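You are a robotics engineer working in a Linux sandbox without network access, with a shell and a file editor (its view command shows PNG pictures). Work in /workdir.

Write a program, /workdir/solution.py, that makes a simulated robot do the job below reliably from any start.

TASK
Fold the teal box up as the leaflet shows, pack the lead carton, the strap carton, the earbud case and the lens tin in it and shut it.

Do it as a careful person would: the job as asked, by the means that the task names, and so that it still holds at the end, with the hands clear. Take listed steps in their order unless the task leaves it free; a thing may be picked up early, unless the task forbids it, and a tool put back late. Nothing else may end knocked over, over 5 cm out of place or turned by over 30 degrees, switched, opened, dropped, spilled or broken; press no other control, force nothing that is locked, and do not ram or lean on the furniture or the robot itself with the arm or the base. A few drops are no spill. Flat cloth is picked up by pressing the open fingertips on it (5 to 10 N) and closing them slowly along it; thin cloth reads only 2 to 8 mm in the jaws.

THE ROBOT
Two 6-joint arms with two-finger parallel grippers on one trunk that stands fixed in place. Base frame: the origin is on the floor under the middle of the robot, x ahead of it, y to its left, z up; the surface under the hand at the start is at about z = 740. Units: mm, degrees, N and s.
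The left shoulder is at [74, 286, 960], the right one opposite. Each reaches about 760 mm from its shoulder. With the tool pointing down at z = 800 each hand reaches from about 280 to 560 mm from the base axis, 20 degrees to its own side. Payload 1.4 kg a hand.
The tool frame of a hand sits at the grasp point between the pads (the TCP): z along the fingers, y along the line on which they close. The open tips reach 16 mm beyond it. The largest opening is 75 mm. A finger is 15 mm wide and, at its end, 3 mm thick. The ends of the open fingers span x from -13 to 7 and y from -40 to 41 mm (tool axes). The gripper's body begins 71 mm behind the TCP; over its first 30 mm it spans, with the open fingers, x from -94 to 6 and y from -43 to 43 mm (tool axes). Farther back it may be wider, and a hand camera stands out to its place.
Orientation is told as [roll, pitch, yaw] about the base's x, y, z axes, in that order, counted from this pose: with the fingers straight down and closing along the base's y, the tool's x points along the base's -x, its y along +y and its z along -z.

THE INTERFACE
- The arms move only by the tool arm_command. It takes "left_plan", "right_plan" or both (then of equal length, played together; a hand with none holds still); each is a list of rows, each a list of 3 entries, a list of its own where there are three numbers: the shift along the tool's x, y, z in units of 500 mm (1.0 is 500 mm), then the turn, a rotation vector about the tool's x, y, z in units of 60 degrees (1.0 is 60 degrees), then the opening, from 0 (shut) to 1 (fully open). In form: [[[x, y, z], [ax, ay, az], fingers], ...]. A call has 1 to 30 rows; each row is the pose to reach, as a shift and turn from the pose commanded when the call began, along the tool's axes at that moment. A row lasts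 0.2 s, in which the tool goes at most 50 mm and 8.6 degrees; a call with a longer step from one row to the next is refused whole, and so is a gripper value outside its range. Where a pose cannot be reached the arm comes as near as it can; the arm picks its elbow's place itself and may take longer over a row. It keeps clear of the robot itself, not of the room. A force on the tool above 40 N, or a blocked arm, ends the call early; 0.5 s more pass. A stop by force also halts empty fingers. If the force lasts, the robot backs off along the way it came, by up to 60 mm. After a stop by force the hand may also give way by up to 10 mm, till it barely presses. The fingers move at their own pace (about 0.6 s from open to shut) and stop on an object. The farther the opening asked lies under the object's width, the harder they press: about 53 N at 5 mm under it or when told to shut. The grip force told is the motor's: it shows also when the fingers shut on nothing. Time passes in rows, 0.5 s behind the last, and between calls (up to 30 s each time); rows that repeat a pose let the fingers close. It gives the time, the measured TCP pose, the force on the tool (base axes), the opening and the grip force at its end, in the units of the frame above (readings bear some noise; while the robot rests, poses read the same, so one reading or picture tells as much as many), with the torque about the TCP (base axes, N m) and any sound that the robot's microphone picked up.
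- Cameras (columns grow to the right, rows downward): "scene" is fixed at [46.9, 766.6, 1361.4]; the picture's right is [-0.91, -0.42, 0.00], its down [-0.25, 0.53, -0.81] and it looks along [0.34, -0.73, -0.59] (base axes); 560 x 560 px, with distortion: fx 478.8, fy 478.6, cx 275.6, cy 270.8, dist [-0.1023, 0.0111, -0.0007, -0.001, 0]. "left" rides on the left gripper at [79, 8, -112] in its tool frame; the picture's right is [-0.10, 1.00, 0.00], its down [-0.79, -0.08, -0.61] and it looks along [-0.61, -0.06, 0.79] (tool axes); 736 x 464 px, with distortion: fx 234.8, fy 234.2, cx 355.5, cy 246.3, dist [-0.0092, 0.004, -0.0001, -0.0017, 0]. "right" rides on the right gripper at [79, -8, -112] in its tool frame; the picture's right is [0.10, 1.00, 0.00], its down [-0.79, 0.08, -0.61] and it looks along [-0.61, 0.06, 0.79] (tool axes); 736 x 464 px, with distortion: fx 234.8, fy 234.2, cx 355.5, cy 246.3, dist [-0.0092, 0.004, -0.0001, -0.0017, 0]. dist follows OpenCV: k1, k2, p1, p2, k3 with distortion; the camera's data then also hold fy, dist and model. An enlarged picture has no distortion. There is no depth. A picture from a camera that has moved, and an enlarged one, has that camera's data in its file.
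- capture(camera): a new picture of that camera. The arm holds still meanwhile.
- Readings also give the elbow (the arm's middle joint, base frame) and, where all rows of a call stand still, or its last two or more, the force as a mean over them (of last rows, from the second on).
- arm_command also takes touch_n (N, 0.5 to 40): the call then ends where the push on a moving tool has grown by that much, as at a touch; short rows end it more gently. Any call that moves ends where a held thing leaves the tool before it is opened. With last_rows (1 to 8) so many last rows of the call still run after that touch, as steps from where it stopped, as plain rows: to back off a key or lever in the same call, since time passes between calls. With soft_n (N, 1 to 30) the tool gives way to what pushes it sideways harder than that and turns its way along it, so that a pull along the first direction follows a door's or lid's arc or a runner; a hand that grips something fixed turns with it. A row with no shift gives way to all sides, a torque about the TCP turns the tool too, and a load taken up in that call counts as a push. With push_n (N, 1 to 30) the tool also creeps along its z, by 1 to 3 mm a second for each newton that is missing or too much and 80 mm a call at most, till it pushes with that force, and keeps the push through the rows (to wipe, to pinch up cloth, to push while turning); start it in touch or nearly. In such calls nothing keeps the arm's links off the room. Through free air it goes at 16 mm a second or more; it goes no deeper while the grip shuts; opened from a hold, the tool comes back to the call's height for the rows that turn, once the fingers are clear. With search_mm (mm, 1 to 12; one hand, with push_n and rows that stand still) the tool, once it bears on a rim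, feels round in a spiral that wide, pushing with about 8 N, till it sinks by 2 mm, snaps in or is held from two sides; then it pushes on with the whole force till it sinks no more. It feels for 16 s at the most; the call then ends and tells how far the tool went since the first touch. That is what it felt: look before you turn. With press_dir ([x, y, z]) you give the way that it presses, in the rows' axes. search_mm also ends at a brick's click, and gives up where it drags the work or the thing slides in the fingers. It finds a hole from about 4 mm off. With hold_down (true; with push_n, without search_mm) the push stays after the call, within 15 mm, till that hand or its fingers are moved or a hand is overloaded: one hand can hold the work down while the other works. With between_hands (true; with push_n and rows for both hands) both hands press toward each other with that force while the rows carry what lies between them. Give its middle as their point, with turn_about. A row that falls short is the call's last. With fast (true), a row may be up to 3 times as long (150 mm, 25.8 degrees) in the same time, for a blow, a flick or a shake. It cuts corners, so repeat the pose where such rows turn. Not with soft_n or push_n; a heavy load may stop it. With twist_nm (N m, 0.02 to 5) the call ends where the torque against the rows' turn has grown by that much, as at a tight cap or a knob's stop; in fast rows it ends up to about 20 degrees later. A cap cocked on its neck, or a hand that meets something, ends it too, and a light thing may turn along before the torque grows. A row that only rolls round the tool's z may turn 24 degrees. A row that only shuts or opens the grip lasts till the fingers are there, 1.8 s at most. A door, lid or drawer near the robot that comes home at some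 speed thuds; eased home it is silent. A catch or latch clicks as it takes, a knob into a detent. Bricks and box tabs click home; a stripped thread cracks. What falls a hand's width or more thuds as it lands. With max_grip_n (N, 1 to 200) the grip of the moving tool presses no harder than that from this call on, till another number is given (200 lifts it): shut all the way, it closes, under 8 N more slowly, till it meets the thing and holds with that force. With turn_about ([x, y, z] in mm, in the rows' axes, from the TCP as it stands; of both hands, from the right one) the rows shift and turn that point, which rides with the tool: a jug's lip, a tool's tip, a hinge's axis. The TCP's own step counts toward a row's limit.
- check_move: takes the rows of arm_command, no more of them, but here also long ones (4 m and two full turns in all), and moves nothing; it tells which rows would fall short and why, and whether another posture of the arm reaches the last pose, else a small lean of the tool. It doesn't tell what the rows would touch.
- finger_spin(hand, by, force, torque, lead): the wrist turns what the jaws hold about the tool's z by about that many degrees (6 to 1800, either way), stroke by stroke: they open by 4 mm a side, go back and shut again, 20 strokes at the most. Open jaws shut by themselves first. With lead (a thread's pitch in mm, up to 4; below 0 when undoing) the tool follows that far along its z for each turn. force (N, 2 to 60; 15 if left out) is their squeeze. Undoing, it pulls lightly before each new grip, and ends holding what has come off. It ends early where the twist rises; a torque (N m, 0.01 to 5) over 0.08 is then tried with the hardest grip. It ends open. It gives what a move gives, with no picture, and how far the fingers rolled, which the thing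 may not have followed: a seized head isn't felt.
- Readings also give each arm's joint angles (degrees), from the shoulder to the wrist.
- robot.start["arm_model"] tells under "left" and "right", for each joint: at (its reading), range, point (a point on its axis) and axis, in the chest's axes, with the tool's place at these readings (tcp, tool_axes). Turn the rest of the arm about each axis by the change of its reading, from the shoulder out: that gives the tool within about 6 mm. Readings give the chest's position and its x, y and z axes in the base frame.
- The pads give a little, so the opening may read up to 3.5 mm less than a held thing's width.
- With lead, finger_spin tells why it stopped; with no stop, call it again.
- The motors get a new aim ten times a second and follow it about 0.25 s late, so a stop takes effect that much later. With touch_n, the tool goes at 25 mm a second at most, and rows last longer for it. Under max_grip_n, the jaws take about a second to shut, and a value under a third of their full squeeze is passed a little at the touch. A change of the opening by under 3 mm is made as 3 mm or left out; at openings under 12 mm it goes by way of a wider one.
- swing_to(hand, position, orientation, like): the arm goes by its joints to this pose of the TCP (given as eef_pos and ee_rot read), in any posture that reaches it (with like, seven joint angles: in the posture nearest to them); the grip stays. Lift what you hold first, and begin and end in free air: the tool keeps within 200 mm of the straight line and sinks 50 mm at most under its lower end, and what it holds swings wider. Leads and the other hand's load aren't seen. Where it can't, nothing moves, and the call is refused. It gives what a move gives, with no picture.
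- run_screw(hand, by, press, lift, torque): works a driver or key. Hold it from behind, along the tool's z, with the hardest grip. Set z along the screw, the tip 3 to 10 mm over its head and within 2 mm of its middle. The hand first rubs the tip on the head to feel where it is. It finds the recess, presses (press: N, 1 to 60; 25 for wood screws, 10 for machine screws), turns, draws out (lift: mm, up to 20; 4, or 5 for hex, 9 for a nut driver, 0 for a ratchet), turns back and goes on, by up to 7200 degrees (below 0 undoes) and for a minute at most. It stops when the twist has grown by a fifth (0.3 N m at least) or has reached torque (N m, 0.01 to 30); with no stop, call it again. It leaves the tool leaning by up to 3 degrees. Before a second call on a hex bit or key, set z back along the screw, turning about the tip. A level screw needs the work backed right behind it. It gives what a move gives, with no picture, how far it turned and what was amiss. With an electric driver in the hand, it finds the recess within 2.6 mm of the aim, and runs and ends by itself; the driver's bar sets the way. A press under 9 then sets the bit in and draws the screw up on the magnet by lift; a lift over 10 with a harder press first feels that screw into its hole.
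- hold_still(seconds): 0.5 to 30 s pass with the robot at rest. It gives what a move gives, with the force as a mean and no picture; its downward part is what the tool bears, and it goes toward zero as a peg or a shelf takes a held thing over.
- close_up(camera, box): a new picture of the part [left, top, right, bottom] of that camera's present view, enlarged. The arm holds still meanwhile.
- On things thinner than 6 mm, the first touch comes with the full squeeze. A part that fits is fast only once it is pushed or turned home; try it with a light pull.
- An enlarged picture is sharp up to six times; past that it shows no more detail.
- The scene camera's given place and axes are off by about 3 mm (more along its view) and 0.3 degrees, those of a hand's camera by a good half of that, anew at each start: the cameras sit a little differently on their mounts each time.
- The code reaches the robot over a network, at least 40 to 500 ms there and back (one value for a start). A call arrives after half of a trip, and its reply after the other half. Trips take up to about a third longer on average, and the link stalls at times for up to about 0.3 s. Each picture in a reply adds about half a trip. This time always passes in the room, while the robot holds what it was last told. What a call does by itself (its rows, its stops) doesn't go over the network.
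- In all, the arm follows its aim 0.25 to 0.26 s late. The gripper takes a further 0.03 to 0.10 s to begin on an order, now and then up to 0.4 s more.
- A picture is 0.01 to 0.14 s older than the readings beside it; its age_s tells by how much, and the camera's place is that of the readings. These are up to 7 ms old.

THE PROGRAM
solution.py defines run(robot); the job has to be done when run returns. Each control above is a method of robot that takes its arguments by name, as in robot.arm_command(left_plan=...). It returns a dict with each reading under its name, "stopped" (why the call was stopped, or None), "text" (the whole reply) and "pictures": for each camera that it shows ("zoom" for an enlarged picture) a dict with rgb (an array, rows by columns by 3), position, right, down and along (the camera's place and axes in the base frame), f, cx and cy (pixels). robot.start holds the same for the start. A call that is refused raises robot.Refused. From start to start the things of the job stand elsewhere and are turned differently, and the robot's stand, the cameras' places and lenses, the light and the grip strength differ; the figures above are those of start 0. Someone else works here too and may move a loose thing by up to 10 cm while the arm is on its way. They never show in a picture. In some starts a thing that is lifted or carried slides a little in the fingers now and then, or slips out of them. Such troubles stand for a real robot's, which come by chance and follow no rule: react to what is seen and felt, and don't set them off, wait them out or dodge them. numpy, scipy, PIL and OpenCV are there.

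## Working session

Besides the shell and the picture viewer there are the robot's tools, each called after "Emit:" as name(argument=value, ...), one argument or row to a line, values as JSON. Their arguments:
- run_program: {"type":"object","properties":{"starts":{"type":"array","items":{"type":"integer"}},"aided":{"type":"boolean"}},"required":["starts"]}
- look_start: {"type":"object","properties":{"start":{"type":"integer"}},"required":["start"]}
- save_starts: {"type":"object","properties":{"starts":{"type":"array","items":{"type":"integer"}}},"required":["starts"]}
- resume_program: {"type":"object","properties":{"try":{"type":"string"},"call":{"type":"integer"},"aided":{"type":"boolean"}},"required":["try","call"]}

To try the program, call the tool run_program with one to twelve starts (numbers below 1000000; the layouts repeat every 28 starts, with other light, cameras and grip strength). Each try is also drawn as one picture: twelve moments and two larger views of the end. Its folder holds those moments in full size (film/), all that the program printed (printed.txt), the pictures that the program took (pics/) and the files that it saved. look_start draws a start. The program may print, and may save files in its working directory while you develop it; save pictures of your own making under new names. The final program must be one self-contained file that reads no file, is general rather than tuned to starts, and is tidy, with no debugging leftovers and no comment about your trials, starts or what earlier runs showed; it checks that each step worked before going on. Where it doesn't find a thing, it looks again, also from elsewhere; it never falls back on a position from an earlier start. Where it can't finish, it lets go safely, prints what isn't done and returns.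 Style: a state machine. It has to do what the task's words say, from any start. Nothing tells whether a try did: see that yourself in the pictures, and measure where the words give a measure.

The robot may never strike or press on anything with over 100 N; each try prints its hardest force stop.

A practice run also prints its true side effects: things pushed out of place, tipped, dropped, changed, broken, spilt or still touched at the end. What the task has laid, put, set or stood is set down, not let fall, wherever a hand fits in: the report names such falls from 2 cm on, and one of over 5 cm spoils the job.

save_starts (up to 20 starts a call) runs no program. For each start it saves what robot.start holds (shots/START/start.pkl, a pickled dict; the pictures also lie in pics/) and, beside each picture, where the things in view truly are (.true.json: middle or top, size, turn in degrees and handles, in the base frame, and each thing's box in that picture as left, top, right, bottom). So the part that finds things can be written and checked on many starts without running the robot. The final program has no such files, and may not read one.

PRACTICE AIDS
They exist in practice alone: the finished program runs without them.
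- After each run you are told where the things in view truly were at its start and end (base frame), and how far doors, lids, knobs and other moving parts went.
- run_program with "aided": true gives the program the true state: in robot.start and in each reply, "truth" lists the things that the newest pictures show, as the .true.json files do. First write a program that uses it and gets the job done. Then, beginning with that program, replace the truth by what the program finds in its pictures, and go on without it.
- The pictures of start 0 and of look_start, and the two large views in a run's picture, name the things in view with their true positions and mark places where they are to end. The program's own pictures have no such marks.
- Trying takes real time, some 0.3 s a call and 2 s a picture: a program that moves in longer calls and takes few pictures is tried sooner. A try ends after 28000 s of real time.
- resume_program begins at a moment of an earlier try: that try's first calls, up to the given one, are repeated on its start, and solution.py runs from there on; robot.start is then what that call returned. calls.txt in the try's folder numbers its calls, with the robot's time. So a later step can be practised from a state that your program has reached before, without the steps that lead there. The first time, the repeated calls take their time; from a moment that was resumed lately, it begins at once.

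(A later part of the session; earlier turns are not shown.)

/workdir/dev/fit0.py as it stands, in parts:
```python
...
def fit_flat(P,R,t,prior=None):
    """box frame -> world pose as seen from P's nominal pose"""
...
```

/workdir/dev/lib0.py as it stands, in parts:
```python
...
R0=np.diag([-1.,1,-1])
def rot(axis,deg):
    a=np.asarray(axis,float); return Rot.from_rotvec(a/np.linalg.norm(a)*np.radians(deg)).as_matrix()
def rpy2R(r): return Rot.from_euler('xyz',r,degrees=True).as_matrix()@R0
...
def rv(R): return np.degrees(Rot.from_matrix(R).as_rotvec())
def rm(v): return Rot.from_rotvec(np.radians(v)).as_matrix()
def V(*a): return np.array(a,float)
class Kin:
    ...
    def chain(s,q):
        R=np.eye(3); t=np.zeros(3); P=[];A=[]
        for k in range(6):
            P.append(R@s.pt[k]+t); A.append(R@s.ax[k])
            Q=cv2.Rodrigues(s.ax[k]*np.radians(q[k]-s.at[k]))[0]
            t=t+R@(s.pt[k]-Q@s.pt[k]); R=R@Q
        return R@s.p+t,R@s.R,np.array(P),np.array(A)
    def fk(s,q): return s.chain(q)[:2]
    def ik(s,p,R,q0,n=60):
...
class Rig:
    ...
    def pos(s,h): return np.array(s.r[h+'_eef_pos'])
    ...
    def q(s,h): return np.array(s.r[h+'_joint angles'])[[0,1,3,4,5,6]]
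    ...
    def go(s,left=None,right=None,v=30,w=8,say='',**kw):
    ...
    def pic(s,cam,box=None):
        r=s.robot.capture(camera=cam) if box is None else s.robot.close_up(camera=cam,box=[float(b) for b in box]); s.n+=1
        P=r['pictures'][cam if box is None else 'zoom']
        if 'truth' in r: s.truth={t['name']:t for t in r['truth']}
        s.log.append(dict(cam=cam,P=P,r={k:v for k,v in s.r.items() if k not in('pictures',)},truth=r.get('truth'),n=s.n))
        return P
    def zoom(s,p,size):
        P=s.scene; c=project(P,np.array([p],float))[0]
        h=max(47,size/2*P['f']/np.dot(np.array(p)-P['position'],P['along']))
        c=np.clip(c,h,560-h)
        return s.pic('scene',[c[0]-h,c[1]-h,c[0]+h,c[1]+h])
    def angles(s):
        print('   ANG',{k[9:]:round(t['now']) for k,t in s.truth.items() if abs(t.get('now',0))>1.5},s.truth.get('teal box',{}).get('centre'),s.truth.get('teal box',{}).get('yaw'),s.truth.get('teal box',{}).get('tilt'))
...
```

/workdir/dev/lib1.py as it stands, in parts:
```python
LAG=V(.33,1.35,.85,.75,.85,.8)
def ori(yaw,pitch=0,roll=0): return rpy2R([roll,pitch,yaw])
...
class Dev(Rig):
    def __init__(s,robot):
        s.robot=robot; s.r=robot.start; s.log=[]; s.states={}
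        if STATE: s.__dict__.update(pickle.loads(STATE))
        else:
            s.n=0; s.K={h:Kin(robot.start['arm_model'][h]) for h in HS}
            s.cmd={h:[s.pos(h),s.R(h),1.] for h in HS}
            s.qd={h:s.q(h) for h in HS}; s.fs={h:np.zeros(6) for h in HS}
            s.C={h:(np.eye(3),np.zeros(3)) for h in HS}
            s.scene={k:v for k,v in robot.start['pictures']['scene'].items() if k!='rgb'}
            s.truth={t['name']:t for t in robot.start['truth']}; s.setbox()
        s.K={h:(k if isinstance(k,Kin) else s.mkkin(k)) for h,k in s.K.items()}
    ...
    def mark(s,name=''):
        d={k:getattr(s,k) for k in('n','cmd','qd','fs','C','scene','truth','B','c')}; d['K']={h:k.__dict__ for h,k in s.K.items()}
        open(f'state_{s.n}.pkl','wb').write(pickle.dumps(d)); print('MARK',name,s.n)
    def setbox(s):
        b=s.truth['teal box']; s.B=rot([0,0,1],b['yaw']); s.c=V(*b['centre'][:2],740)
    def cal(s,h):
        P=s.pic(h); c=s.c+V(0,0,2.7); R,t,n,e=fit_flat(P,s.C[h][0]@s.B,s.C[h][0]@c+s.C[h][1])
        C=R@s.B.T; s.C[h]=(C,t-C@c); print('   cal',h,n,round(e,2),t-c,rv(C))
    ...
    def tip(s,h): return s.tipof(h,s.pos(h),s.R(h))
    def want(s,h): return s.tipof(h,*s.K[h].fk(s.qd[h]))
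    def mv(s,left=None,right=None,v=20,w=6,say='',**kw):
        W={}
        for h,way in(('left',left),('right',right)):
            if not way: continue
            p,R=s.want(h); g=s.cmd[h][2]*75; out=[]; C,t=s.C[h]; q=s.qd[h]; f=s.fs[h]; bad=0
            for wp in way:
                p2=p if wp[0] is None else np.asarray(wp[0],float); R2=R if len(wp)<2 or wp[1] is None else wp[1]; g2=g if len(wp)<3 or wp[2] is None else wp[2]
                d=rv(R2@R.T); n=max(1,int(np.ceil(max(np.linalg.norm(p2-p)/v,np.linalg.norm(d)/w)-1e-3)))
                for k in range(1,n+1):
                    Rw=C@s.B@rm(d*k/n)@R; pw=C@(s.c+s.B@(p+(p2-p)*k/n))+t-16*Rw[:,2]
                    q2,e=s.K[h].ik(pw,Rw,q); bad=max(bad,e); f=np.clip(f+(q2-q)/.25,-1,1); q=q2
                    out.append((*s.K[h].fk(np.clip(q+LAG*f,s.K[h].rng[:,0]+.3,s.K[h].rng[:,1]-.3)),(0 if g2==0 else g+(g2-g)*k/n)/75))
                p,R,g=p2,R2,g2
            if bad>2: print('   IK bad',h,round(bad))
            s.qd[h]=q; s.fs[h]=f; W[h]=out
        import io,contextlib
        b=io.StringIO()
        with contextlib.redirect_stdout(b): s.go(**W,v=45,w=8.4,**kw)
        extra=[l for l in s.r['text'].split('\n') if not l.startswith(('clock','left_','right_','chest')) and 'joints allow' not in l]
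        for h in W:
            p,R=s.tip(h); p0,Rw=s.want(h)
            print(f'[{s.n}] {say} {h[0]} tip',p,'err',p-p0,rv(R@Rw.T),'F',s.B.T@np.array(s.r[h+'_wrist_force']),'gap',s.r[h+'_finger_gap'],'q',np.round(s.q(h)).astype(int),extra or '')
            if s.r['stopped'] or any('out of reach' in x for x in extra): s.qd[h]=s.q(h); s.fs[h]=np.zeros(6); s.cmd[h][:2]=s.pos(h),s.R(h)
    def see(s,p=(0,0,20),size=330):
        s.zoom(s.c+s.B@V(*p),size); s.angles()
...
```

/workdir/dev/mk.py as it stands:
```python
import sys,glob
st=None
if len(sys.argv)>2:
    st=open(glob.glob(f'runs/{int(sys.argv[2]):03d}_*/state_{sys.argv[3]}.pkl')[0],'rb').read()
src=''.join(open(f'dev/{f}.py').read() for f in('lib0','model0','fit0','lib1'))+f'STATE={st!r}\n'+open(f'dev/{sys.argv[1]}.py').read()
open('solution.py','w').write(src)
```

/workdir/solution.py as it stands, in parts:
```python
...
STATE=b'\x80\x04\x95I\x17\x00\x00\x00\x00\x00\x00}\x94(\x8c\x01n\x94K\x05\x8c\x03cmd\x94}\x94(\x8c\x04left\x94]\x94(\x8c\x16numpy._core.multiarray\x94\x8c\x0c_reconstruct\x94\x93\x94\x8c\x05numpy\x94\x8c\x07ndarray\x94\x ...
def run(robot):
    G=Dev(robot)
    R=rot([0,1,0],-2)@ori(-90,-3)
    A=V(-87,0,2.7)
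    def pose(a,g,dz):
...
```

```bash
cd /workdir && cat > dev/e8.py <<'E'
import io,contextlib
def run(robot):
    G=Dev(robot)
    R=rot([0,1,0],-2)@ori(-90,-3)
    A=V(-80,0,2.7)
    def pose(a,g,dz):
        Q=rot([0,1,0],a)@R; y=Q[:,1]*np.sign(Q[0,1])
        return (A-y*g/2+V(0,0,dz),Q)
    for N,dz,seq,w in((4,-12,(12,),6),(8,-30,(4,8,12,16),2),(8,-30,(16,),8),(14,-45,(4,8,12,16),2)):
      out=[]
      with contextlib.redirect_stdout(io.StringIO()):
        G.mv(left=[(*pose(0,75,25),75)]); G.pic('left'); G.setbox(); G.cal('left')
        G.mv(left=[(*pose(0,75,10),75)]);G.mv(left=[(*pose(0,75,0),75)],v=4)
        G.mv(left=[(*pose(0,75,-8),75)],v=4)
        G.mv(left=[(*pose(0,69,-8),69)]*2)
        G.mv(left=[(*pose(1,68,dz),69)],v=8)
        G.mv(left=[(*pose(1,68,dz),0)]*3,max_grip_n=N)
        for a in (1,)+seq:
            if a>1: G.mv(left=[(*pose(a,68,dz),0)],w=w)
            G.pic('left'); out.append((a,G.truth['teal box left side']['now'],G.r['left_finger_gap'],G.r['left_finger_force'],G.r['left_wrist_force'][2]))
        G.mv(left=[(*pose(seq[-1],68,0),75)]);G.mv(left=[(*pose(seq[-1],68,20),75)]); G.pic('left')
      print(N,dz,out,'rest',G.truth['teal box left side']['now'])
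E
python3 dev/mk.py e8 8 5
```

```text
(no output)
```

Emit:
resume_program(
  try="008_start9",
  call=5,
  aided=true,
)

```text
start 9: the program ran to its end; ended at 77 s after 72 calls; force stops 0; side effects: none; picture: runs/017_start9/film.png
truly, at the start (base frame, mm): teal box middle [458.0, 20.0, 742.0], turned 14.0 degrees; lead carton middle [567.0, -281.0, 750.0], turned 11.0 degrees; teal box inside top [458.0, 22.0, 743.0], turned 14.0 degrees; strap carton middle [431.0, -235.0, 748.0], turned -114.0 degrees; earbud case middle [673.0, -199.0, 750.0], turned 43.0 degrees; lens tin middle [368.0, -323.0, 749.0], turned -74.0 degrees; teal box left back ear middle [314.0, 90.0, 742.0], turned to -0.0 degrees (shut 90.0, open 0.0); teal box left side middle [339.0, -10.0, 742.0], turned to -0.0 degrees (shut 90.0, open 0.0); teal box left lid wing middle [300.0, 191.0, 741.0], turned to 0.0 degrees (shut 90.0, open 0.0); teal box left front ear middle [364.0, -109.0, 742.0], turned to -0.0 degrees (shut 90.0, open 0.0); teal box back wall middle [433.0, 120.0, 742.0], turned to -0.1 degrees (shut 90.0, open 0.0); teal box lid middle [410.0, 215.0, 741.0], turned to 0.1 degrees (shut 90.0, open 0.0); teal box inner wall middle [497.0, -138.0, 742.0], turned to 0.0 degrees (shut 90.0, open 0.0); teal box wall top middle [490.0, -109.0, 742.0], turned to -0.0 degrees (shut 90.0, open 0.0); teal box front wall middle [483.0, -80.0, 742.0], turned to 0.0 degrees (shut 90.0, open 0.0); teal box lid flap middle [387.0, 306.0, 741.0], turned to -0.0 degrees (shut 90.0, open 0.0)
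truly, at the end (base frame, mm): teal box middle [462.0, 19.0, 741.0], turned 15.0 degrees; lead carton middle [567.0, -281.0, 750.0], turned 11.0 degrees; teal box inside top [461.0, 21.0, 743.0], turned 15.0 degrees; strap carton middle [431.0, -235.0, 748.0], turned -114.0 degrees; earbud case middle [673.0, -199.0, 750.0], turned 43.0 degrees; lens tin middle [368.0, -323.0, 749.0], turned -74.0 degrees; teal box left side middle [343.0, -13.0, 744.0], turned to 4.6 degrees (shut 90.0, open 0.0); teal box left front ear middle [369.0, -112.0, 744.0], turned to 0.1 degrees (shut 90.0, open 0.0); teal box left back ear middle [316.0, 86.0, 744.0], turned to 0.0 degrees (shut 90.0, open 0.0); teal box front wall middle [488.0, -81.0, 742.0], turned to 0.1 degrees (shut 90.0, open 0.0); teal box back wall middle [435.0, 119.0, 741.0], turned to 0.0 degrees (shut 90.0, open 0.0); teal box wall top middle [496.0, -110.0, 742.0], turned to -0.0 degrees (shut 90.0, open 0.0); teal box inner wall middle [504.0, -138.0, 742.0], turned to -0.0 degrees (shut 90.0, open 0.0); teal box left lid wing middle [300.0, 187.0, 742.0], turned to 0.1 degrees (shut 90.0, open 0.0); teal box lid middle [409.0, 213.0, 741.0], turned to 0.0 degrees (shut 90.0, open 0.0); teal box right side middle [581.0, 51.0, 742.0], turned to 0.1 degrees (shut 90.0, open 0.0)
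truly, parts that move: teal box left back ear turns from 90 (shut) to 0 (open) degrees: -0 at the start, -0 to -0 on the way, 0 at the end; teal box left side turns from 90 (shut) to 0 (open) degrees: -0 at the start, -0 to 20.9 on the way, 4.6 at the end; teal box left lid wing turns from 90 (shut) to 0 (open) degrees: 0 at the start, 0 to 0.1 on the way, 0.1 at the end; teal box left front ear turns from 90 (shut) to 0 (open) degrees: -0 at the start, -0 to 0.1 on the way, 0.1 at the end; teal box back wall turns from 90 (shut) to 0 (open) degrees: -0.1 at the start, -0.1 to 0.1 on the way, 0 at the end; teal box lid turns from 90 (shut) to 0 (open) degrees: 0.1 at the start, -0.1 to 0.1 on the way, 0 at the end; teal box inner wall turns from 90 (shut) to 0 (open) degrees: 0 at the start, 0 to 0 on the way, -0 at the end; teal box wall top turns from 90 (shut) to 0 (open) degrees: -0 at the start, -0 to -0 on the way, -0 at the end
4 -12 [(1, 0.2, 63.3, 3.0, 5.9), (12, 1.1, 44.2, 0.0, 2.9)] rest 1.1
8 -30 [(1, 1.6, 65.0, 9.0, 14.5), (4, 4.6, 64.7, 8.9, 11.9), (8, 10.2, 64.7, 8.1, 11.2), (12, 15.3, 64.4, 6.1, 10.6), (16, 20.3, 64.1, 4.7, 10.5)] rest 3.6
8 -30 [(1, 4.2, 64.4, 8.5, 12.6), (16, 3.8, 52.9, 0.0, 8.6)] rest 3.8
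14 -45 [(1, 3.8, 65.5, 13.5, 17.9), (4, 6.8, 65.5, 12.8, 17.2), (8, 12.5, 65.2, 11.1, 16.0), (12, 15.8, 65.0, 10.3, 16.1), (16, 20.9, 64.7, 8.1, 16.6)] rest 4.6
```

```bash
cd /workdir && cat > dev/e9.py <<'E'
import io,contextlib
def run(robot):
    G=Dev(robot)
    R=rot([0,1,0],-2)@ori(-90,-3)
    A=V(-84,0,2.7)
    def pose(a,g,dz):
        Q=rot([0,1,0],a)@R; y=Q[:,1]*np.sign(Q[0,1])
        return (A-y*g/2+V(0,0,dz),Q)
    def rep(s):
        G.pic('left'); b=G.truth['teal box']; print(s,'ang',G.truth['teal box left side']['now'],'gap',G.r['left_finger_gap'],G.r['left_finger_force'],'F',G.B.T@G.r['left_wrist_force'],'box',b['centre'],b['yaw'],b.get('tilt'),'tip',G.tip('left')[0])
    def mv(*a,**k):
        with contextlib.redirect_stdout(io.StringIO()): G.mv(left=list(a),**k)
    dz=-35
    mv((*pose(0,75,25),75)); G.cal('left')
    mv((*pose(0,75,10),75));mv((*pose(0,75,0),75),(*pose(0,75,-8),75),v=4)
    mv(*[(*pose(0,66,-8),66)]*2)
    mv((*pose(1,64,dz),66),v=8)
    mv(*[(*pose(1,64,dz),0)]*3,max_grip_n=10); rep(1)
    for a in (12,22,30):
        mv((*pose(a,G.r['left_finger_gap'],dz),0),w=2); rep(a)
    G.mark()
    for a in (24,16,8,0):
        mv((*pose(a,G.r['left_finger_gap'],dz),0),w=2); rep(a)
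    mv(*[(*pose(0,G.r['left_finger_gap'],dz),0)]*5); rep('x')
    G.mark()
    mv((*pose(0,50,0),75));mv((*pose(0,50,70),75)); rep('rest'); G.see()
E
python3 dev/mk.py e9 8 5
```

```text
(no output)
```

Emit:
resume_program(
  try="008_start9",
  call=5,
  aided=true,
)

```text
start 9: the program ran to its end; ended at 34 s after 28 calls; force stops 0; side effects: none; picture: runs/018_start9/film.png
truly, at the start (base frame, mm): teal box middle [458.0, 20.0, 742.0], turned 14.0 degrees; lead carton middle [567.0, -281.0, 750.0], turned 11.0 degrees; teal box inside top [458.0, 22.0, 743.0], turned 14.0 degrees; strap carton middle [431.0, -235.0, 748.0], turned -114.0 degrees; earbud case middle [673.0, -199.0, 750.0], turned 43.0 degrees; lens tin middle [368.0, -323.0, 749.0], turned -74.0 degrees; teal box left back ear middle [314.0, 90.0, 742.0], turned to -0.0 degrees (shut 90.0, open 0.0); teal box left side middle [339.0, -10.0, 742.0], turned to -0.0 degrees (shut 90.0, open 0.0); teal box left lid wing middle [300.0, 191.0, 741.0], turned to 0.0 degrees (shut 90.0, open 0.0); teal box left front ear middle [364.0, -109.0, 742.0], turned to -0.0 degrees (shut 90.0, open 0.0); teal box back wall middle [433.0, 120.0, 742.0], turned to -0.1 degrees (shut 90.0, open 0.0); teal box lid middle [410.0, 215.0, 741.0], turned to 0.1 degrees (shut 90.0, open 0.0); teal box inner wall middle [497.0, -138.0, 742.0], turned to 0.0 degrees (shut 90.0, open 0.0); teal box wall top middle [490.0, -109.0, 742.0], turned to -0.0 degrees (shut 90.0, open 0.0); teal box front wall middle [483.0, -80.0, 742.0], turned to 0.0 degrees (shut 90.0, open 0.0); teal box lid flap middle [387.0, 306.0, 741.0], turned to -0.0 degrees (shut 90.0, open 0.0)
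truly, at the end (base frame, mm): teal box middle [415.0, 7.0, 742.0], turned 11.0 degrees; lead carton middle [567.0, -281.0, 750.0], turned 11.0 degrees; teal box inside top [414.0, 9.0, 743.0], turned 11.0 degrees; strap carton middle [431.0, -235.0, 748.0], turned -114.0 degrees; earbud case middle [673.0, -199.0, 750.0], turned 43.0 degrees; lens tin middle [368.0, -323.0, 749.0], turned -74.0 degrees; teal box left side middle [294.0, -15.0, 743.0], turned to 3.0 degrees (shut 90.0, open 0.0); teal box left back ear middle [275.0, 85.0, 743.0], turned to 0.0 degrees (shut 90.0, open 0.0); teal box left front ear middle [313.0, -116.0, 743.0], turned to 0.1 degrees (shut 90.0, open 0.0); teal box back wall middle [396.0, 109.0, 742.0], turned to -0.0 degrees (shut 90.0, open 0.0); teal box front wall middle [434.0, -94.0, 742.0], turned to 0.0 degrees (shut 90.0, open 0.0); teal box wall top middle [439.0, -124.0, 742.0], turned to 0.0 degrees (shut 90.0, open 0.0); teal box inner wall middle [444.0, -153.0, 742.0], turned to 0.0 degrees (shut 90.0, open 0.0); teal box right side middle [536.0, 30.0, 742.0], turned to 0.0 degrees (shut 90.0, open 0.0); teal box left lid wing middle [267.0, 188.0, 742.0], turned to 0.0 degrees (shut 90.0, open 0.0); teal box lid middle [378.0, 205.0, 742.0], turned to 0.0 degrees (shut 90.0, open 0.0)
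truly, parts that move: teal box left back ear turns from 90 (shut) to 0 (open) degrees: -0 at the start, -0 to -0 on the way, 0 at the end; teal box left side turns from 90 (shut) to 0 (open) degrees: -0 at the start, -0 to 13.4 on the way, 3 at the end; teal box left lid wing turns from 90 (shut) to 0 (open) degrees: 0 at the start, 0 to 0 on the way, 0 at the end; teal box left front ear turns from 90 (shut) to 0 (open) degrees: -0 at the start, -0 to 0.1 on the way, 0.1 at the end; teal box back wall turns from 90 (shut) to 0 (open) degrees: -0.1 at the start, -0.1 to 0.1 on the way, -0 at the end; teal box lid turns from 90 (shut) to 0 (open) degrees: 0.1 at the start, -0.1 to 0.1 on the way, 0 at the end; teal box inner wall turns from 90 (shut) to 0 (open) degrees: 0 at the start, 0 to 0 on the way, 0 at the end; teal box wall top turns from 90 (shut) to 0 (open) degrees: -0 at the start, -0 to -0 on the way, 0 at the end
   cal left 124 0.07 [-2.1  0.2  4.8] [ 1.8 -0.2 -0.1]
1 ang 0.1 gap 61.0 10.2 F [-4.8  3.8 16.2] box [456.0, 19.0, 741.0] 14.0 0 tip [-117.1    1.9   -1.1]
12 ang 13.4 gap 60.5 6.6 F [-4.4  3.7 13.5] box [456.0, 19.0, 741.0] 14.0 0 tip [-116.8    2.4    4.6]
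22 ang 3.4 gap 42.3 0.1 F [-1.2  1.8  9.5] box [456.0, 18.0, 741.0] 14.0 0 tip [-111.2    0.8    7.7]
30 ang 3.4 gap 9.2 0.0 F [-0.8  2.8  8.6] box [452.0, 16.0, 741.0] 14.0 0 tip [-102.3   -0.3    3.8]
MARK  19
24 ang 3.4 gap 0.0 39.6 F [ 3.5 -4.5  9.1] box [451.0, 16.0, 741.0] 14.0 0 tip [-99.8  -1.4   0.7]
16 ang 3.4 gap 0.0 38.9 F [ 2.6 -4.5  9.5] box [451.0, 16.0, 741.0] 14.0 0 tip [-98.9  -1.    0.3]
8 ang 3.4 gap 0.0 39.5 F [ 0.9 -2.8 12.3] box [451.0, 16.0, 741.0] 14.0 0 tip [-98.   -1.2   0.4]
0 ang 3.4 gap 0.0 39.3 F [-1.5 -3.2 13.2] box [451.0, 16.0, 741.0] 14.0 0 tip [-97.4  -1.4   0.7]
x ang 3.4 gap 0.0 39.5 F [-1.6 -3.3 12.2] box [451.0, 16.0, 741.0] 14.0 0 tip [-97.3  -1.3   0.7]
MARK  29
rest ang 3.0 gap 75.0 0.0 F [ 1.   1.6 -1.5] box [415.0, 7.0, 742.0] 11.0 0 tip [-104.3    1.3   70.2]
   ANG {'left side': 3} [415.0, 7.0, 742.0] 11.0 0
```

```bash
cd /workdir && cat > dev/e9.py <<'E'
import io,contextlib
def run(robot):
    G=Dev(robot)
    R=ori(-90,0)
    A=V(-82,0,2.7)
    def pose(a,g,dz):
        Q=rot([0,1,0],a)@R; y=Q[:,1]*np.sign(Q[0,1])
        return (A-y*g/2+V(0,0,dz),Q)
    def rep(s):
        G.pic('left'); b=G.truth['teal box']; print(s,'ang',G.truth['teal box left side']['now'],'gap',G.r['left_finger_gap'],G.r['left_finger_force'],'F',G.B.T@G.r['left_wrist_force'],'box',b['centre'],'tip',G.tip('left')[0],rv(G.tip('left')[1]@R.T))
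    def mv(*a,**k):
        with contextlib.redirect_stdout(io.StringIO()): G.mv(left=list(a),**k)
    dz=-35
    for top in (30,34,34):
        mv((*pose(-4,75,35),75)); G.pic('left'); G.setbox(); G.cal('left')
        mv((*pose(-4,75,10),75));mv((*pose(-4,75,0),75),(*pose(-4,75,-6),75),v=4)
        mv(*[(*pose(-4,64,-6),64)]*2); rep('pre')
        mv((*pose(-4,64,dz),64),v=8)
        mv(*[(*pose(-4,64,dz),0)]*3,max_grip_n=10); rep('sq')
        g=G.r['left_finger_gap']
        if top==30:
            for a in(2,8,14,20,26): mv((*pose(a,g,dz),0),w=3); rep(a)
        mv((*pose(top,g,dz),0),w=3); rep(top)
        G.mark()
        mv((*pose(top,g,0),0));mv(*[(*pose(top,g,0),75)]*3);mv((*pose(top,g,30),75)); rep('rest')
E
python3 dev/mk.py e9 8 5
```

```text
(no output)
```

Emit:
resume_program(
  try="008_start9",
  call=5,
  aided=true,
)

```text
start 9: the program ran to its end; ended at 76 s after 58 calls; force stops 0; side effects: none; picture: runs/019_start9/film.png
truly, at the start (base frame, mm): teal box middle [458.0, 20.0, 742.0], turned 14.0 degrees; lead carton middle [567.0, -281.0, 750.0], turned 11.0 degrees; teal box inside top [458.0, 22.0, 743.0], turned 14.0 degrees; strap carton middle [431.0, -235.0, 748.0], turned -114.0 degrees; earbud case middle [673.0, -199.0, 750.0], turned 43.0 degrees; lens tin middle [368.0, -323.0, 749.0], turned -74.0 degrees; teal box left back ear middle [314.0, 90.0, 742.0], turned to -0.0 degrees (shut 90.0, open 0.0); teal box left side middle [339.0, -10.0, 742.0], turned to -0.0 degrees (shut 90.0, open 0.0); teal box left lid wing middle [300.0, 191.0, 741.0], turned to 0.0 degrees (shut 90.0, open 0.0); teal box left front ear middle [364.0, -109.0, 742.0], turned to -0.0 degrees (shut 90.0, open 0.0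); teal box back wall middle [433.0, 120.0, 742.0], turned to -0.1 degrees (shut 90.0, open 0.0); teal box lid middle [410.0, 215.0, 741.0], turned to 0.1 degrees (shut 90.0, open 0.0); teal box inner wall middle [497.0, -138.0, 742.0], turned to 0.0 degrees (shut 90.0, open 0.0); teal box wall top middle [490.0, -109.0, 742.0], turned to -0.0 degrees (shut 90.0, open 0.0); teal box front wall middle [483.0, -80.0, 742.0], turned to 0.0 degrees (shut 90.0, open 0.0); teal box lid flap middle [387.0, 306.0, 741.0], turned to -0.0 degrees (shut 90.0, open 0.0)
truly, at the end (base frame, mm): teal box middle [509.0, 16.0, 742.0], turned 22.0 degrees; lead carton middle [567.0, -281.0, 750.0], turned 11.0 degrees; teal box inside top [508.0, 17.0, 743.0], turned 22.0 degrees; strap carton middle [433.0, -237.0, 748.0], turned -117.0 degrees; earbud case middle [673.0, -199.0, 750.0], turned 43.0 degrees; lens tin middle [368.0, -323.0, 749.0], turned -74.0 degrees; teal box left side middle [395.0, -30.0, 745.0], turned to 7.9 degrees (shut 90.0, open 0.0); teal box left front ear middle [433.0, -125.0, 745.0], turned to 0.2 degrees (shut 90.0, open 0.0); teal box left back ear middle [357.0, 65.0, 745.0], turned to 0.0 degrees (shut 90.0, open 0.0); teal box front wall middle [548.0, -80.0, 742.0], turned to 0.0 degrees (shut 90.0, open 0.0); teal box back wall middle [470.0, 112.0, 741.0], turned to -0.0 degrees (shut 90.0, open 0.0); teal box wall top middle [559.0, -108.0, 742.0], turned to -0.0 degrees (shut 90.0, open 0.0); teal box inner wall middle [570.0, -135.0, 742.0], turned to 0.0 degrees (shut 90.0, open 0.0); teal box left lid wing middle [329.0, 164.0, 742.0], turned to 0.1 degrees (shut 90.0, open 0.0); teal box right side middle [623.0, 62.0, 742.0], turned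 to 0.0 degrees (shut 90.0, open 0.0); teal box lid middle [434.0, 203.0, 741.0], turned to 0.0 degrees (shut 90.0, open 0.0)
truly, parts that move: teal box left back ear turns from 90 (shut) to 0 (open) degrees: -0 at the start, -0 to -0 on the way, 0 at the end; teal box left side turns from 90 (shut) to 0 (open) degrees: -0 at the start, -0 to 19.2 on the way, 7.9 at the end; teal box left lid wing turns from 90 (shut) to 0 (open) degrees: 0 at the start, 0 to 0.1 on the way, 0.1 at the end; teal box left front ear turns from 90 (shut) to 0 (open) degrees: -0 at the start, -0 to 0.2 on the way, 0.2 at the end; teal box back wall turns from 90 (shut) to 0 (open) degrees: -0.1 at the start, -0.1 to 0.1 on the way, -0 at the end; teal box lid turns from 90 (shut) to 0 (open) degrees: 0.1 at the start, -0.1 to 0.1 on the way, 0 at the end; teal box inner wall turns from 90 (shut) to 0 (open) degrees: 0 at the start, 0 to 0 on the way, 0 at the end; teal box wall top turns from 90 (shut) to 0 (open) degrees: -0 at the start, -0 to -0 on the way, -0 at the end
   cal left 128 0.08 [-0.9 -0.7  4.9] [ 1.5 -0.4 -0.3]
pre ang -0.0 gap 64.1 1.8 F [-4.8  4.1  4.5] box [458.0, 20.0, 742.0] tip [-121.     1.4    1.2] [ 0.7 -3.4 -0.6]
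sq ang -0.0 gap 54.6 10.3 F [-3.6 -0.1 18.4] box [454.0, 19.0, 741.0] tip [-122.4    1.2   -0.8] [ 0.6 -2.8 -0.8]
2 ang 6.0 gap 54.6 9.2 F [-6.5  3.3 14.7] box [455.0, 19.0, 741.0] tip [-121.8    1.1    1.7] [ 1.3  2.8 -0.7]
8 ang 12.9 gap 54.3 8.0 F [-5.8  4.3 14.3] box [455.0, 19.0, 741.0] tip [-121.1    1.4    4.8] [ 1.1  9.3 -0.8]
14 ang 19.2 gap 53.8 6.7 F [-5.6  4.1 12.7] box [455.0, 19.0, 741.0] tip [-120.8    1.8    7.7] [ 1.2 15.6 -0.7]
20 ang 4.3 gap 32.2 0.1 F [-3.6  3.2 10.7] box [456.0, 19.0, 741.0] tip [-115.2    0.2    6.9] [-0.2 22.3  0.5]
26 ang 4.6 gap 0.0 0.1 F [-0.7  1.3  6. ] box [450.0, 16.0, 741.0] tip [-108.8   -0.8    2.2] [-0.5 27.3  0.5]
30 ang 4.6 gap 0.0 0.1 F [-1.4  3.   9.1] box [455.0, 12.0, 741.0] tip [-104.9   -7.5    1.2] [-2.2 29.7  1. ]
MARK  27
rest ang 4.9 gap 75.0 0.1 F [ 1.6 -3.2 -0.7] box [482.0, 13.0, 741.0] tip [-81.4 -44.9  21.8] [-11.5  23.2  -2.4]
   cal left 109 0.26 [-0.9 -0.2  8. ] [ 2.   1.5 -1.4]
pre ang 5.6 gap 63.8 0.7 F [-4.6  3.7  4.5] box [475.0, 21.0, 741.0] tip [-119.1    5.    -5.4] [ 1.6 -3.8 -1.1]
sq ang 5.3 gap 62.4 8.3 F [-3.7  2.  17.7] box [475.0, 22.0, 741.0] tip [-119.3    5.4   -7.4] [ 1.5 -3.9 -1.3]
34 ang 7.0 gap 0.0 22.9 F [ 2.7 -0.6 14.4] box [472.0, 17.0, 741.0] tip [-104.4    0.3   -5.5] [-9.2 29.  -1. ]
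MARK  43
rest ang 7.0 gap 74.5 0.0 F [ 2.5 -5.  -0.7] box [494.0, 13.0, 741.0] tip [-95.1 -28.1  18. ] [-15.6  24.5  -4.2]
   cal left 113 0.32 [1.2 1.4 9.9] [ 2.3  2.2 -2.6]
pre ang 7.6 gap 66.1 0.1 F [-3.5  5.3  3. ] box [491.0, 18.0, 741.0] tip [-117.6    3.9   -8. ] [ 1.3 -4.2 -1.3]
sq ang 7.3 gap 61.6 7.4 F [-2.5 -2.9 15.5] box [492.0, 18.0, 741.0] tip [-118.     3.9  -10. ] [ 1.1 -4.4 -1.3]
34 ang 7.9 gap 16.8 0.0 F [0.8 2.6 9.9] box [493.0, 17.0, 741.0] tip [-107.2    0.8   -3.9] [-12.1  27.2  -2. ]
MARK  59
rest ang 7.9 gap 75.0 0.1 F [ 1.7 -2.7 -0.7] box [509.0, 16.0, 742.0] tip [-96.4 -24.8  21.1] [-18.   22.4  -5.7]
```

```bash
cd /workdir && ls runs/*/D.pkl && cat > dev/t6.py <<'E'
exec(open('dev/lib0.py').read())
import glob
D=pickle.load(open(glob.glob('runs/*/D.pkl')[0],'rb'))
S=pickle.load(open('shots/9/start.pkl','rb'))
np.set_printoptions(precision=3)
for h in('left','right'):
    K=Kin(S['arm_model'][h]); X=[];Y=[]
    for d in D:
        if d['h']!=h: continue
        p,R,P,A=K.chain(d['q']); F=np.array(d['r'][h+'_wrist_force']); T=np.array(d['r'][h+'_wrist_torque'])
        tau=np.cross(A,(p-P)/1000)@F+A@T
        X.append(np.radians(d['q']-d['qc'])); Y.append(tau)
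    X=np.array(X);Y=np.array(Y)
    for j in range(6):
        c=np.polyfit(X[:,j],Y[:,j],1); print(h,j,c,np.std(Y[:,j]-np.polyval(c,X[:,j])).round(3),np.std(Y[:,j]).round(3),'mean lag',np.degrees(X[:,j].mean()).round(2))
E
python3 dev/t6.py
```

```text
runs/007_start9/D.pkl
left 0 [12.806 -0.064] 0.265 0.272 mean lag -0.04
left 1 [10.465  0.092] 0.415 0.462 mean lag 0.24
left 2 [37.268 -0.068] 0.517 0.658 mean lag 0.22
left 3 [-0.23   0.019] 0.489 0.489 mean lag 0.08
left 4 [3.582 0.025] 0.107 0.117 mean lag -0.21
left 5 [ 3.168 -0.013] 0.036 0.053 mean lag -0.02
right 0 [38.947 -0.023] 0.271 0.332 mean lag 0.06
right 1 [-10.614   0.159] 0.589 0.629 mean lag 0.4
right 2 [81.494 -0.261] 0.655 1.142 mean lag 0.12
right 3 [-23.792  -0.089] 0.837 0.902 mean lag 0.11
right 4 [ 1.292 -0.007] 0.109 0.11 mean lag 0.02
right 5 [1.227 0.005] 0.037 0.04 mean lag -0.01
```

```bash
cd /workdir && python3 - <<'E'
s=open('dev/lib1.py').read()
s=s.replace("s.robot=robot; s.r=robot.start; s.log=[]; s.states={}","s.robot=robot; s.r=robot.start; s.log=[]; s.states={}; s.data=[]")
s=s.replace("            p,R=s.tip(h); p0,Rw=s.want(h)\n","            p,R=s.tip(h); p0,Rw=s.want(h)\n            s.data.append(dict(h=h,qc=s.qd[h]+LAG*s.fs[h],f=s.fs[h],q=s.q(h),F=s.r[h+'_wrist_force'],T=s.r[h+'_wrist_torque'])); pickle.dump(s.data,open('D.pkl','wb'))\n")
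open('dev/lib1.py','w').write(s)
E
cat > dev/e9.py <<'E'
import io,contextlib
def run(robot):
    G=Dev(robot)
    R=ori(-90,0)
    A=V(-78,0,2.7)
    def pose(a,g,dz):
        Q=rot([0,1,0],a)@R; y=Q[:,1]*np.sign(Q[0,1])
        return (A-y*g/2+V(0,0,dz),Q)
    def rep(s):
        G.pic('left'); b=G.truth['teal box']; print(s,'ang',G.truth['teal box left side']['now'],'gap',G.r['left_finger_gap'],G.r['left_finger_force'],'F',G.B.T@G.r['left_wrist_force'],'box',b['centre'],'tip',G.tip('left')[0],rv(G.tip('left')[1]@R.T))
    def mv(*a,**k):
        with contextlib.redirect_stdout(io.StringIO()): G.mv(left=list(a),**k)
    dz=-60
    mv((*pose(-3,75,10),75));mv((*pose(-3,75,0),75),(*pose(-3,75,-6),75),v=4)
    mv(*[(*pose(-3,68,-6),68)]*2); rep('pre')
    for z in(-20,-35,-50,dz): mv((*pose(-3,68,z),68),v=8)
    mv(*[(*pose(-3,68,dz),0)]*3,max_grip_n=9); rep('sq')
    g=G.r['left_finger_gap']; G.mark()
    for a,N in((2,12),(8,16),(14,20),(20,22),(26,22),(32,22)):
        mv((*pose(a,g,dz),0),w=3,max_grip_n=N); rep(a)
    G.mark()
    mv((*pose(a,g,0),0));mv(*[(*pose(a,g,0),75)]*3);mv((*pose(a,g,30),75)); rep('rest')
E
python3 dev/mk.py e9 8 5
```

```text
(no output)
```

Emit:
resume_program(
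  try="008_start9",
  call=5,
  aided=true,
)

```text
start 9: the program ran to its end; ended at 31 s after 26 calls; force stops 0; side effects: none; picture: runs/020_start9/film.png
truly, at the start (base frame, mm): teal box middle [458.0, 20.0, 742.0], turned 14.0 degrees; lead carton middle [567.0, -281.0, 750.0], turned 11.0 degrees; teal box inside top [458.0, 22.0, 743.0], turned 14.0 degrees; strap carton middle [431.0, -235.0, 748.0], turned -114.0 degrees; earbud case middle [673.0, -199.0, 750.0], turned 43.0 degrees; lens tin middle [368.0, -323.0, 749.0], turned -74.0 degrees; teal box left back ear middle [314.0, 90.0, 742.0], turned to -0.0 degrees (shut 90.0, open 0.0); teal box left side middle [339.0, -10.0, 742.0], turned to -0.0 degrees (shut 90.0, open 0.0); teal box left lid wing middle [300.0, 191.0, 741.0], turned to 0.0 degrees (shut 90.0, open 0.0); teal box left front ear middle [364.0, -109.0, 742.0], turned to -0.0 degrees (shut 90.0, open 0.0); teal box back wall middle [433.0, 120.0, 742.0], turned to -0.1 degrees (shut 90.0, open 0.0); teal box lid middle [410.0, 215.0, 741.0], turned to 0.1 degrees (shut 90.0, open 0.0); teal box inner wall middle [497.0, -138.0, 742.0], turned to 0.0 degrees (shut 90.0, open 0.0); teal box wall top middle [490.0, -109.0, 742.0], turned to -0.0 degrees (shut 90.0, open 0.0); teal box front wall middle [483.0, -80.0, 742.0], turned to 0.0 degrees (shut 90.0, open 0.0); teal box lid flap middle [387.0, 306.0, 741.0], turned to -0.0 degrees (shut 90.0, open 0.0)
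truly, at the end (base frame, mm): teal box middle [462.0, 16.0, 741.0], turned 15.0 degrees; lead carton middle [567.0, -281.0, 750.0], turned 11.0 degrees; teal box inside top [461.0, 18.0, 743.0], turned 15.0 degrees; strap carton middle [431.0, -235.0, 748.0], turned -114.0 degrees; earbud case middle [673.0, -199.0, 750.0], turned 43.0 degrees; lens tin middle [368.0, -323.0, 749.0], turned -74.0 degrees; teal box left side middle [343.0, -16.0, 743.0], turned to 3.0 degrees (shut 90.0, open 0.0); teal box left front ear middle [370.0, -115.0, 743.0], turned to 0.0 degrees (shut 90.0, open 0.0); teal box front wall middle [489.0, -83.0, 742.0], turned to 0.3 degrees (shut 90.0, open 0.0); teal box left back ear middle [316.0, 83.0, 743.0], turned to 0.0 degrees (shut 90.0, open 0.0); teal box wall top middle [497.0, -112.0, 742.0], turned to -0.0 degrees (shut 90.0, open 0.0); teal box back wall middle [434.0, 116.0, 742.0], turned to 0.1 degrees (shut 90.0, open 0.0); teal box inner wall middle [505.0, -141.0, 742.0], turned to -0.0 degrees (shut 90.0, open 0.0); teal box right side middle [581.0, 49.0, 742.0], turned to 0.1 degrees (shut 90.0, open 0.0); teal box right front ear middle [608.0, -50.0, 742.0], turned to 0.0 degrees (shut 90.0, open 0.0); teal box left lid wing middle [299.0, 184.0, 742.0], turned to 0.1 degrees (shut 90.0, open 0.0)
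truly, parts that move: teal box left back ear turns from 90 (shut) to 0 (open) degrees: -0 at the start, -0 to 0.1 on the way, 0 at the end; teal box left side turns from 90 (shut) to 0 (open) degrees: -0 at the start, -0 to 18.9 on the way, 3 at the end; teal box left lid wing turns from 90 (shut) to 0 (open) degrees: 0 at the start, 0 to 0.1 on the way, 0.1 at the end; teal box left front ear turns from 90 (shut) to 0 (open) degrees: -0 at the start, -0 to -0 on the way, 0 at the end; teal box back wall turns from 90 (shut) to 0 (open) degrees: -0.1 at the start, -0.1 to 0.1 on the way, 0.1 at the end; teal box lid turns from 90 (shut) to 0 (open) degrees: 0.1 at the start, -0.1 to 0.1 on the way, -0.1 at the end; teal box inner wall turns from 90 (shut) to 0 (open) degrees: 0 at the start, 0 to 0 on the way, -0 at the end; teal box wall top turns from 90 (shut) to 0 (open) degrees: -0 at the start, -0 to -0 on the way, -0 at the end
pre ang -0.0 gap 68.0 0.8 F [-4.4  4.5  4.1] box [458.0, 20.0, 742.0] tip [-114.2   -0.1    2.5] [ 0.3 -2.9  0.2]
sq ang 0.1 gap 66.1 6.4 F [-4.2  1.  27.4] box [457.0, 20.0, 741.0] tip [-115.3   -0.3   -0.3] [ 0.7 -2.5 -0.6]
MARK  15
2 ang 2.9 gap 64.7 8.1 F [-7.5  4.1 23.2] box [456.0, 19.0, 741.0] tip [-115.4   -0.7    1. ] [ 2.   0.1 -0.6]
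8 ang 11.5 gap 64.1 13.1 F [-6.9  3.  21.9] box [456.0, 19.0, 741.0] tip [-115.1   -0.3    4.9] [ 1.7  7.  -0.8]
14 ang 18.9 gap 57.4 9.6 F [-4.2  3.9 20.3] box [457.0, 20.0, 741.0] tip [-117.3    0.1    8.6] [ 1.2 14.6 -0.3]
20 ang 2.6 gap 33.9 0.0 F [-3.   3.8 18.1] box [458.0, 19.0, 742.0] tip [-112.7   -1.2    7.4] [-0.3 21.6  1.2]
26 ang 2.6 gap 0.0 8.2 F [ 0.3  2.9 14.4] box [453.0, 17.0, 741.0] tip [-105.    -3.     1.7] [-1.4 27.   1.1]
32 ang 2.6 gap 0.0 7.7 F [0.4 0.8 9.3] box [453.0, 17.0, 741.0] tip [-104.2   -2.8    2.3] [-2.9 31.   0.7]
MARK  27
rest ang 3.0 gap 74.5 0.1 F [ 1.4 -2.9 -0.9] box [462.0, 16.0, 741.0] tip [-89.3 -31.2  38.4] [-10.2  26.1  -1.7]
```

```bash
cd /workdir && cat > dev/t6.py <<'E'
exec(open('dev/lib0.py').read())
import glob
D=pickle.load(open(glob.glob('runs/020*/D.pkl')[0],'rb'))
S=pickle.load(open('shots/9/start.pkl','rb'))
np.set_printoptions(precision=2)
K=Kin(S['arm_model']['left'])
for d in D:
    p,R,P,A=K.chain(d['q']); F=np.array(d['F']); T=np.array(d['T'])
    tau=np.cross(A,(p-P)/1000)@F+A@T
    print(d['q']-d['qc'],tau,d['f'].round())
E
python3 dev/t6.py; cat runs/020*/calls.txt | cut -c1-220 | sed -n 8,22p
```

```text
[-0.32 -1.48  1.38 -2.21 -1.52 -0.8 ] [-0.13  0.98  1.62  1.05 -0.01  0.04] [ 1.  1. -1.  1.  1.  1.]
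[-0.14 -2.31 -1.02  1.53 -0.62 -0.34] [-0.53 -2.9  -1.46  0.23  0.11 -0.08] [ 1.  1.  1. -1.  1.  1.]
[ 0.48 -1.98  0.28  1.44 -0.81  1.13] [ 0.74 -0.46  1.33  1.58 -0.37  0.18] [-1.  1. -1.  0.  1. -1.]
[ 0.55 -3.6  -1.4   4.16 -0.91  0.96] [ 0.48 -4.63 -2.18  0.51 -0.28  0.02] [-1.  1.  1. -1.  1. -1.]
[ 0.63 -5.34 -1.86  6.13 -1.    0.7 ] [ 0.45 -6.66 -2.6   1.23 -0.3   0.07] [-1.  1.  1. -1.  1. -1.]
[ 0.77 -7.19 -1.81  8.   -1.    0.74] [ 0.21 -8.61 -2.82  2.14 -0.31  0.14] [-1.  1.  1. -1.  1. -1.]
[ 0.69 -7.94 -2.39 10.15 -1.    0.76] [  0.94 -10.17  -3.39   2.31  -0.14   0.21] [-1.  1.  1. -1.  1. -1.]
[ 0.79 -7.94 -2.39 10.25 -1.    0.76] [  1.37 -10.47  -4.11   1.75  -0.12   0.09] [-1.  1.  1. -1.  1. -1.]
[ 2.06 -7.28 -1.31  8.4   3.36  1.97] [ 2.03 -8.34 -2.18  2.41  0.41  0.3 ] [-1.  1. -1.  1. -1. -1.]
[ 1.63 -7.22 -1.38  8.27  2.46  1.41] [ 2.13 -8.14 -2.35  2.27  0.12  0.28] [-1.  1. -1.  1. -1. -1.]
[ 1.23 -6.94 -1.43  8.29  0.82  1.27] [ 0.93 -7.59 -2.13  2.34  0.07  0.21] [-1.  1. -1.  1. -1. -1.]
[ 0.25 -6.29 -1.31  6.95 -0.76  1.67] [ 0.33 -6.58 -1.65  2.5  -0.29  0.37] [-1.  1. -1.  1. -1. -1.]
[-0.34 -5.34 -1.24  4.78 -0.72  1.15] [-0.75 -5.45 -1.61  1.91 -0.14  0.27] [-1.  1. -1.  1. -1. -1.]
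[ 0.05 -3.8  -0.05  3.17 -0.16  1.55] [-0.31 -3.71 -1.25  1.08 -0.25  0.18] [-1. -1.  1. -0. -1. -1.]
[-0.37  1.33  0.55 -0.85 -0.51  0.49] [-0.61 -0.66 -1.02 -1.16  0.08 -0.16] [-0. -1.  1.  1. -1. -0.]
[ 0.13 -1.27  3.15 -1.45 -1.71  0.89] [-0.08 -2.   -1.73 -1.16 -0.18 -0.1 ] [-0. -1.  1.  1. -1. -0.]
[-0.02  0.55  1.95 -2.55 -0.68  0.36] [ 0.09 -0.14 -0.55 -0.8  -0.13 -0.07] [-0. -1.  1.  1. -1.  0.]
8 9.4 s arm_command
9 9.4 s capture
10 10.4 s arm_command
11 11.4 s arm_command
12 12.4 s arm_command
13 13.4 s arm_command
14 19.4 s arm_command
15 19.5 s capture
16 20.5 s arm_command
17 20.5 s capture
18 21.5 s arm_command
19 21.6 s capture
20 22.9 s arm_command
21 23.0 s capture
22 24.1 s arm_command
```

```bash
cd /workdir && cat > dev/lib1.py <<'E'
import io,contextlib
LAG=V(.33,1.35,.85,.75,.85,.8)
KP=V(80,80,80,10,10,10)
def ori(yaw,pitch=0,roll=0): return rpy2R([roll,pitch,yaw])
HS=('left','right')
Z3=np.zeros(3); UX,UY,UZ=np.eye(3)
def sind(a): return np.sin(np.radians(a))
def cosd(a): return np.cos(np.radians(a))
class Dev(Rig):
    """waypoint = (tip, R, gap, force, y offset of the force)"""
    def __init__(s,robot):
        s.robot=robot; s.r=robot.start; s.log=[]; s.states={}; s.data=[]; s.quiet=False
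        s.W={h:np.zeros(6) for h in HS}
        if STATE: s.__dict__.update(pickle.loads(STATE))
        else:
            s.n=0; s.K={h:Kin(robot.start['arm_model'][h]) for h in HS}
            s.cmd={h:[s.pos(h),s.R(h),1.] for h in HS}
            s.qd={h:s.q(h) for h in HS}; s.fs={h:np.zeros(6) for h in HS}
            s.C={h:(np.eye(3),np.zeros(3)) for h in HS}
            s.scene={k:v for k,v in robot.start['pictures']['scene'].items() if k!='rgb'}
            s.truth={t['name']:t for t in robot.start['truth']}; s.setbox()
        s.K={h:(k if isinstance(k,Kin) else s.mkkin(k)) for h,k in s.K.items()}
    def mkkin(s,d): k=Kin.__new__(Kin); k.__dict__.update(d); return k
    def mark(s,name=''):
        d={k:getattr(s,k) for k in('n','cmd','qd','fs','C','scene','truth','B','c','W')}; d['K']={h:k.__dict__ for h,k in s.K.items()}
        open(f'state_{s.n}.pkl','wb').write(pickle.dumps(d)); print('MARK',name,s.n)
    def setbox(s):
        b=s.truth['teal box']; s.B=rot([0,0,1],b['yaw']); s.c=V(*b['centre'][:2],740)
    def cal(s,h):
        P=s.pic(h); s.setbox(); c=s.c+V(0,0,2.7); R,t,n,e=fit_flat(P,s.C[h][0]@s.B,s.C[h][0]@c+s.C[h][1])
        C=R@s.B.T; s.C[h]=(C,t-C@c); print('   cal',h,n,round(e,2),t-c,rv(C))
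    def tipof(s,h,p,R):
        C,t=s.C[h]; return s.B.T@(C.T@(p-t)+C.T@R[:,2]*16-s.c),s.B.T@C.T@R
    def tip(s,h): return s.tipof(h,s.pos(h),s.R(h))
    def want(s,h): return s.tipof(h,*s.K[h].fk(s.qd[h]))
    def mv(s,left=None,right=None,v=20,w=6,say='',**kw):
        Ws={}
        for h,way in(('left',left),('right',right)):
            if not way: continue
            p,R=s.want(h); g=s.cmd[h][2]*75; out=[]; C,t=s.C[h]; q=s.qd[h]; f=s.fs[h]; bad=0; W=s.W[h]
            for wp in way:
                wp=tuple(wp)+(None,)*5
                p2=p if wp[0] is None else np.asarray(wp[0],float); R2=R if wp[1] is None else wp[1]; g2=g if wp[2] is None else wp[2]
                W2=W if wp[3] is None else np.r_[wp[3],np.cross(Z3 if wp[4] is None else wp[4],wp[3])/1000]
                d=rv(R2@R.T); n=max(1,int(np.ceil(max(np.linalg.norm(p2-p)/v,np.linalg.norm(d)/w,np.linalg.norm((W2-W)[:3])/5)-1e-3)))
                for k in range(1,n+1):
                    Rw=C@s.B@rm(d*k/n)@R; tp=C@(s.c+s.B@(p+(p2-p)*k/n))+t; pw=tp-16*Rw[:,2]
                    q2,e=s.K[h].ik(pw,Rw,q); bad=max(bad,e); f=np.clip(f+(q2-q)/.25,-1,1); q=q2
                    _,_,P,A=s.K[h].chain(q); Wk=W+(W2-W)*k/n
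                    tau=np.cross(A,(tp-P)/1000)@(s.B@Wk[:3])+A@(s.B@Wk[3:])
                    qc=q+LAG*f+np.degrees(tau/KP); qq=np.clip(qc,s.K[h].rng[:,0]+.3,s.K[h].rng[:,1]-.3); bad=max(bad,np.abs(qq-qc).max())
                    out.append((*s.K[h].fk(qq),(0 if g2==0 else g+(g2-g)*k/n)/75))
                p,R,g,W=p2,R2,g2,W2
            if bad>2: print('   IK bad',h,round(bad),q.round())
            s.qd[h]=q; s.fs[h]=f; Ws[h]=out; s.W[h]=W
        with contextlib.redirect_stdout(io.StringIO()): s.go(**Ws,v=45,w=8.4,**kw)
        extra=[l for l in s.r['text'].split('\n') if not l.startswith(('clock','left_','right_','chest')) and 'joints allow' not in l]
        if extra or s.r['stopped']: print('   !',extra,s.r['stopped'])
        for h in Ws:
            if not s.quiet: s.show(h,say)
            if s.r['stopped'] or any('out of reach' in x for x in extra): s.qd[h]=s.q(h); s.fs[h]=np.zeros(6); s.cmd[h][:2]=s.pos(h),s.R(h); s.W[h]=np.zeros(6)
    def show(s,h,say=''):
        p,R=s.tip(h); p0,Rw=s.want(h)
        print(f'[{s.n}] {say} {h[0]} tip',p,'err',p-p0,rv(R@Rw.T),'F',s.B.T@np.array(s.r[h+'_wrist_force']),'gap',s.r[h+'_finger_gap'],s.r[h+'_finger_force'],'q',np.round(s.q(h)).astype(int))
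    def see(s,p=(0,0,20),size=330):
        s.zoom(s.c+s.B@V(*p),size); s.angles()
    def look(s,h): s.pic(h); s.angles()
    def home(s,h,p,R=R0):
        s.mv(**{h:[(s.B.T@(V(*p)-s.c),s.B.T@R)]},v=30)
E
cat > dev/e10.py <<'E'
def run(robot):
    G=Dev(robot)
    R=ori(-90,0)
    A=V(-80,0,2.7)
    def pose(a,g,dz,gap,F=0,side=0):
        Q=rot([0,1,0],a)@R; y=Q[:,1]*np.sign(Q[0,1])
        return (A-y*g/2+V(0,0,dz),Q,gap,V(0,0,-F),y*g/2*side)
    G.mv(left=[pose(-3,75,10,75)]);G.mv(left=[pose(-3,75,0,75,5)],v=4)
    G.mv(left=[pose(-3,68,0,68,5)]*2+[pose(-3,68,0,68,22,.3)])
    G.mv(left=[pose(-3,68,0,0,22,.3)],max_grip_n=10)
    G.mv(left=[pose(0,68,0,0,22,1),pose(12,68,0,0,22,1)],w=3); G.look('left'); G.mark()
    robot.hold_still(seconds=20); G.n+=1; G.look('left')
    G.mv(left=[pose(12,68,0,75,5,1),pose(12,68,0,75),pose(0,68,30,75)]); G.look('left'); G.setbox()
    Rr=ori(75,-30); R=rot([0,1,0],-25)@ori(-90,0); y=R[:,1]*np.sign(R[0,1])
    def low(u,z,Q=R,F=Z3):
        y=Q[:,1]*np.sign(Q[0,1]); return (V(u,50,z)+y*20,Q,40,F,-y*20)
    G.mv(left=[low(-165,40)],right=[(V(-40,-110,60),Rr,75)]); G.cal('right')
    G.mv(left=[low(-160,12)],right=[(V(-40,-55,15),)]); G.cal('left')
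    G.mv(left=[low(-156,1,F=V(0,0,-2))],right=[(V(-40,-55,2.7),None,None,V(0,0,-25))],v=4); G.look('left'); G.mark()
    G.mv(left=[low(-148,1,F=V(4,0,-1))],v=4); G.look('left')
    for a in(10,20,30,40):
        G.mv(left=[low(-96.6-46*cosd(a),46*sind(a),F=V(4,0,1))],v=4); G.look('left')
    G.mark()
E
python3 dev/mk.py e10 8 5
```

```text
(no output)
```

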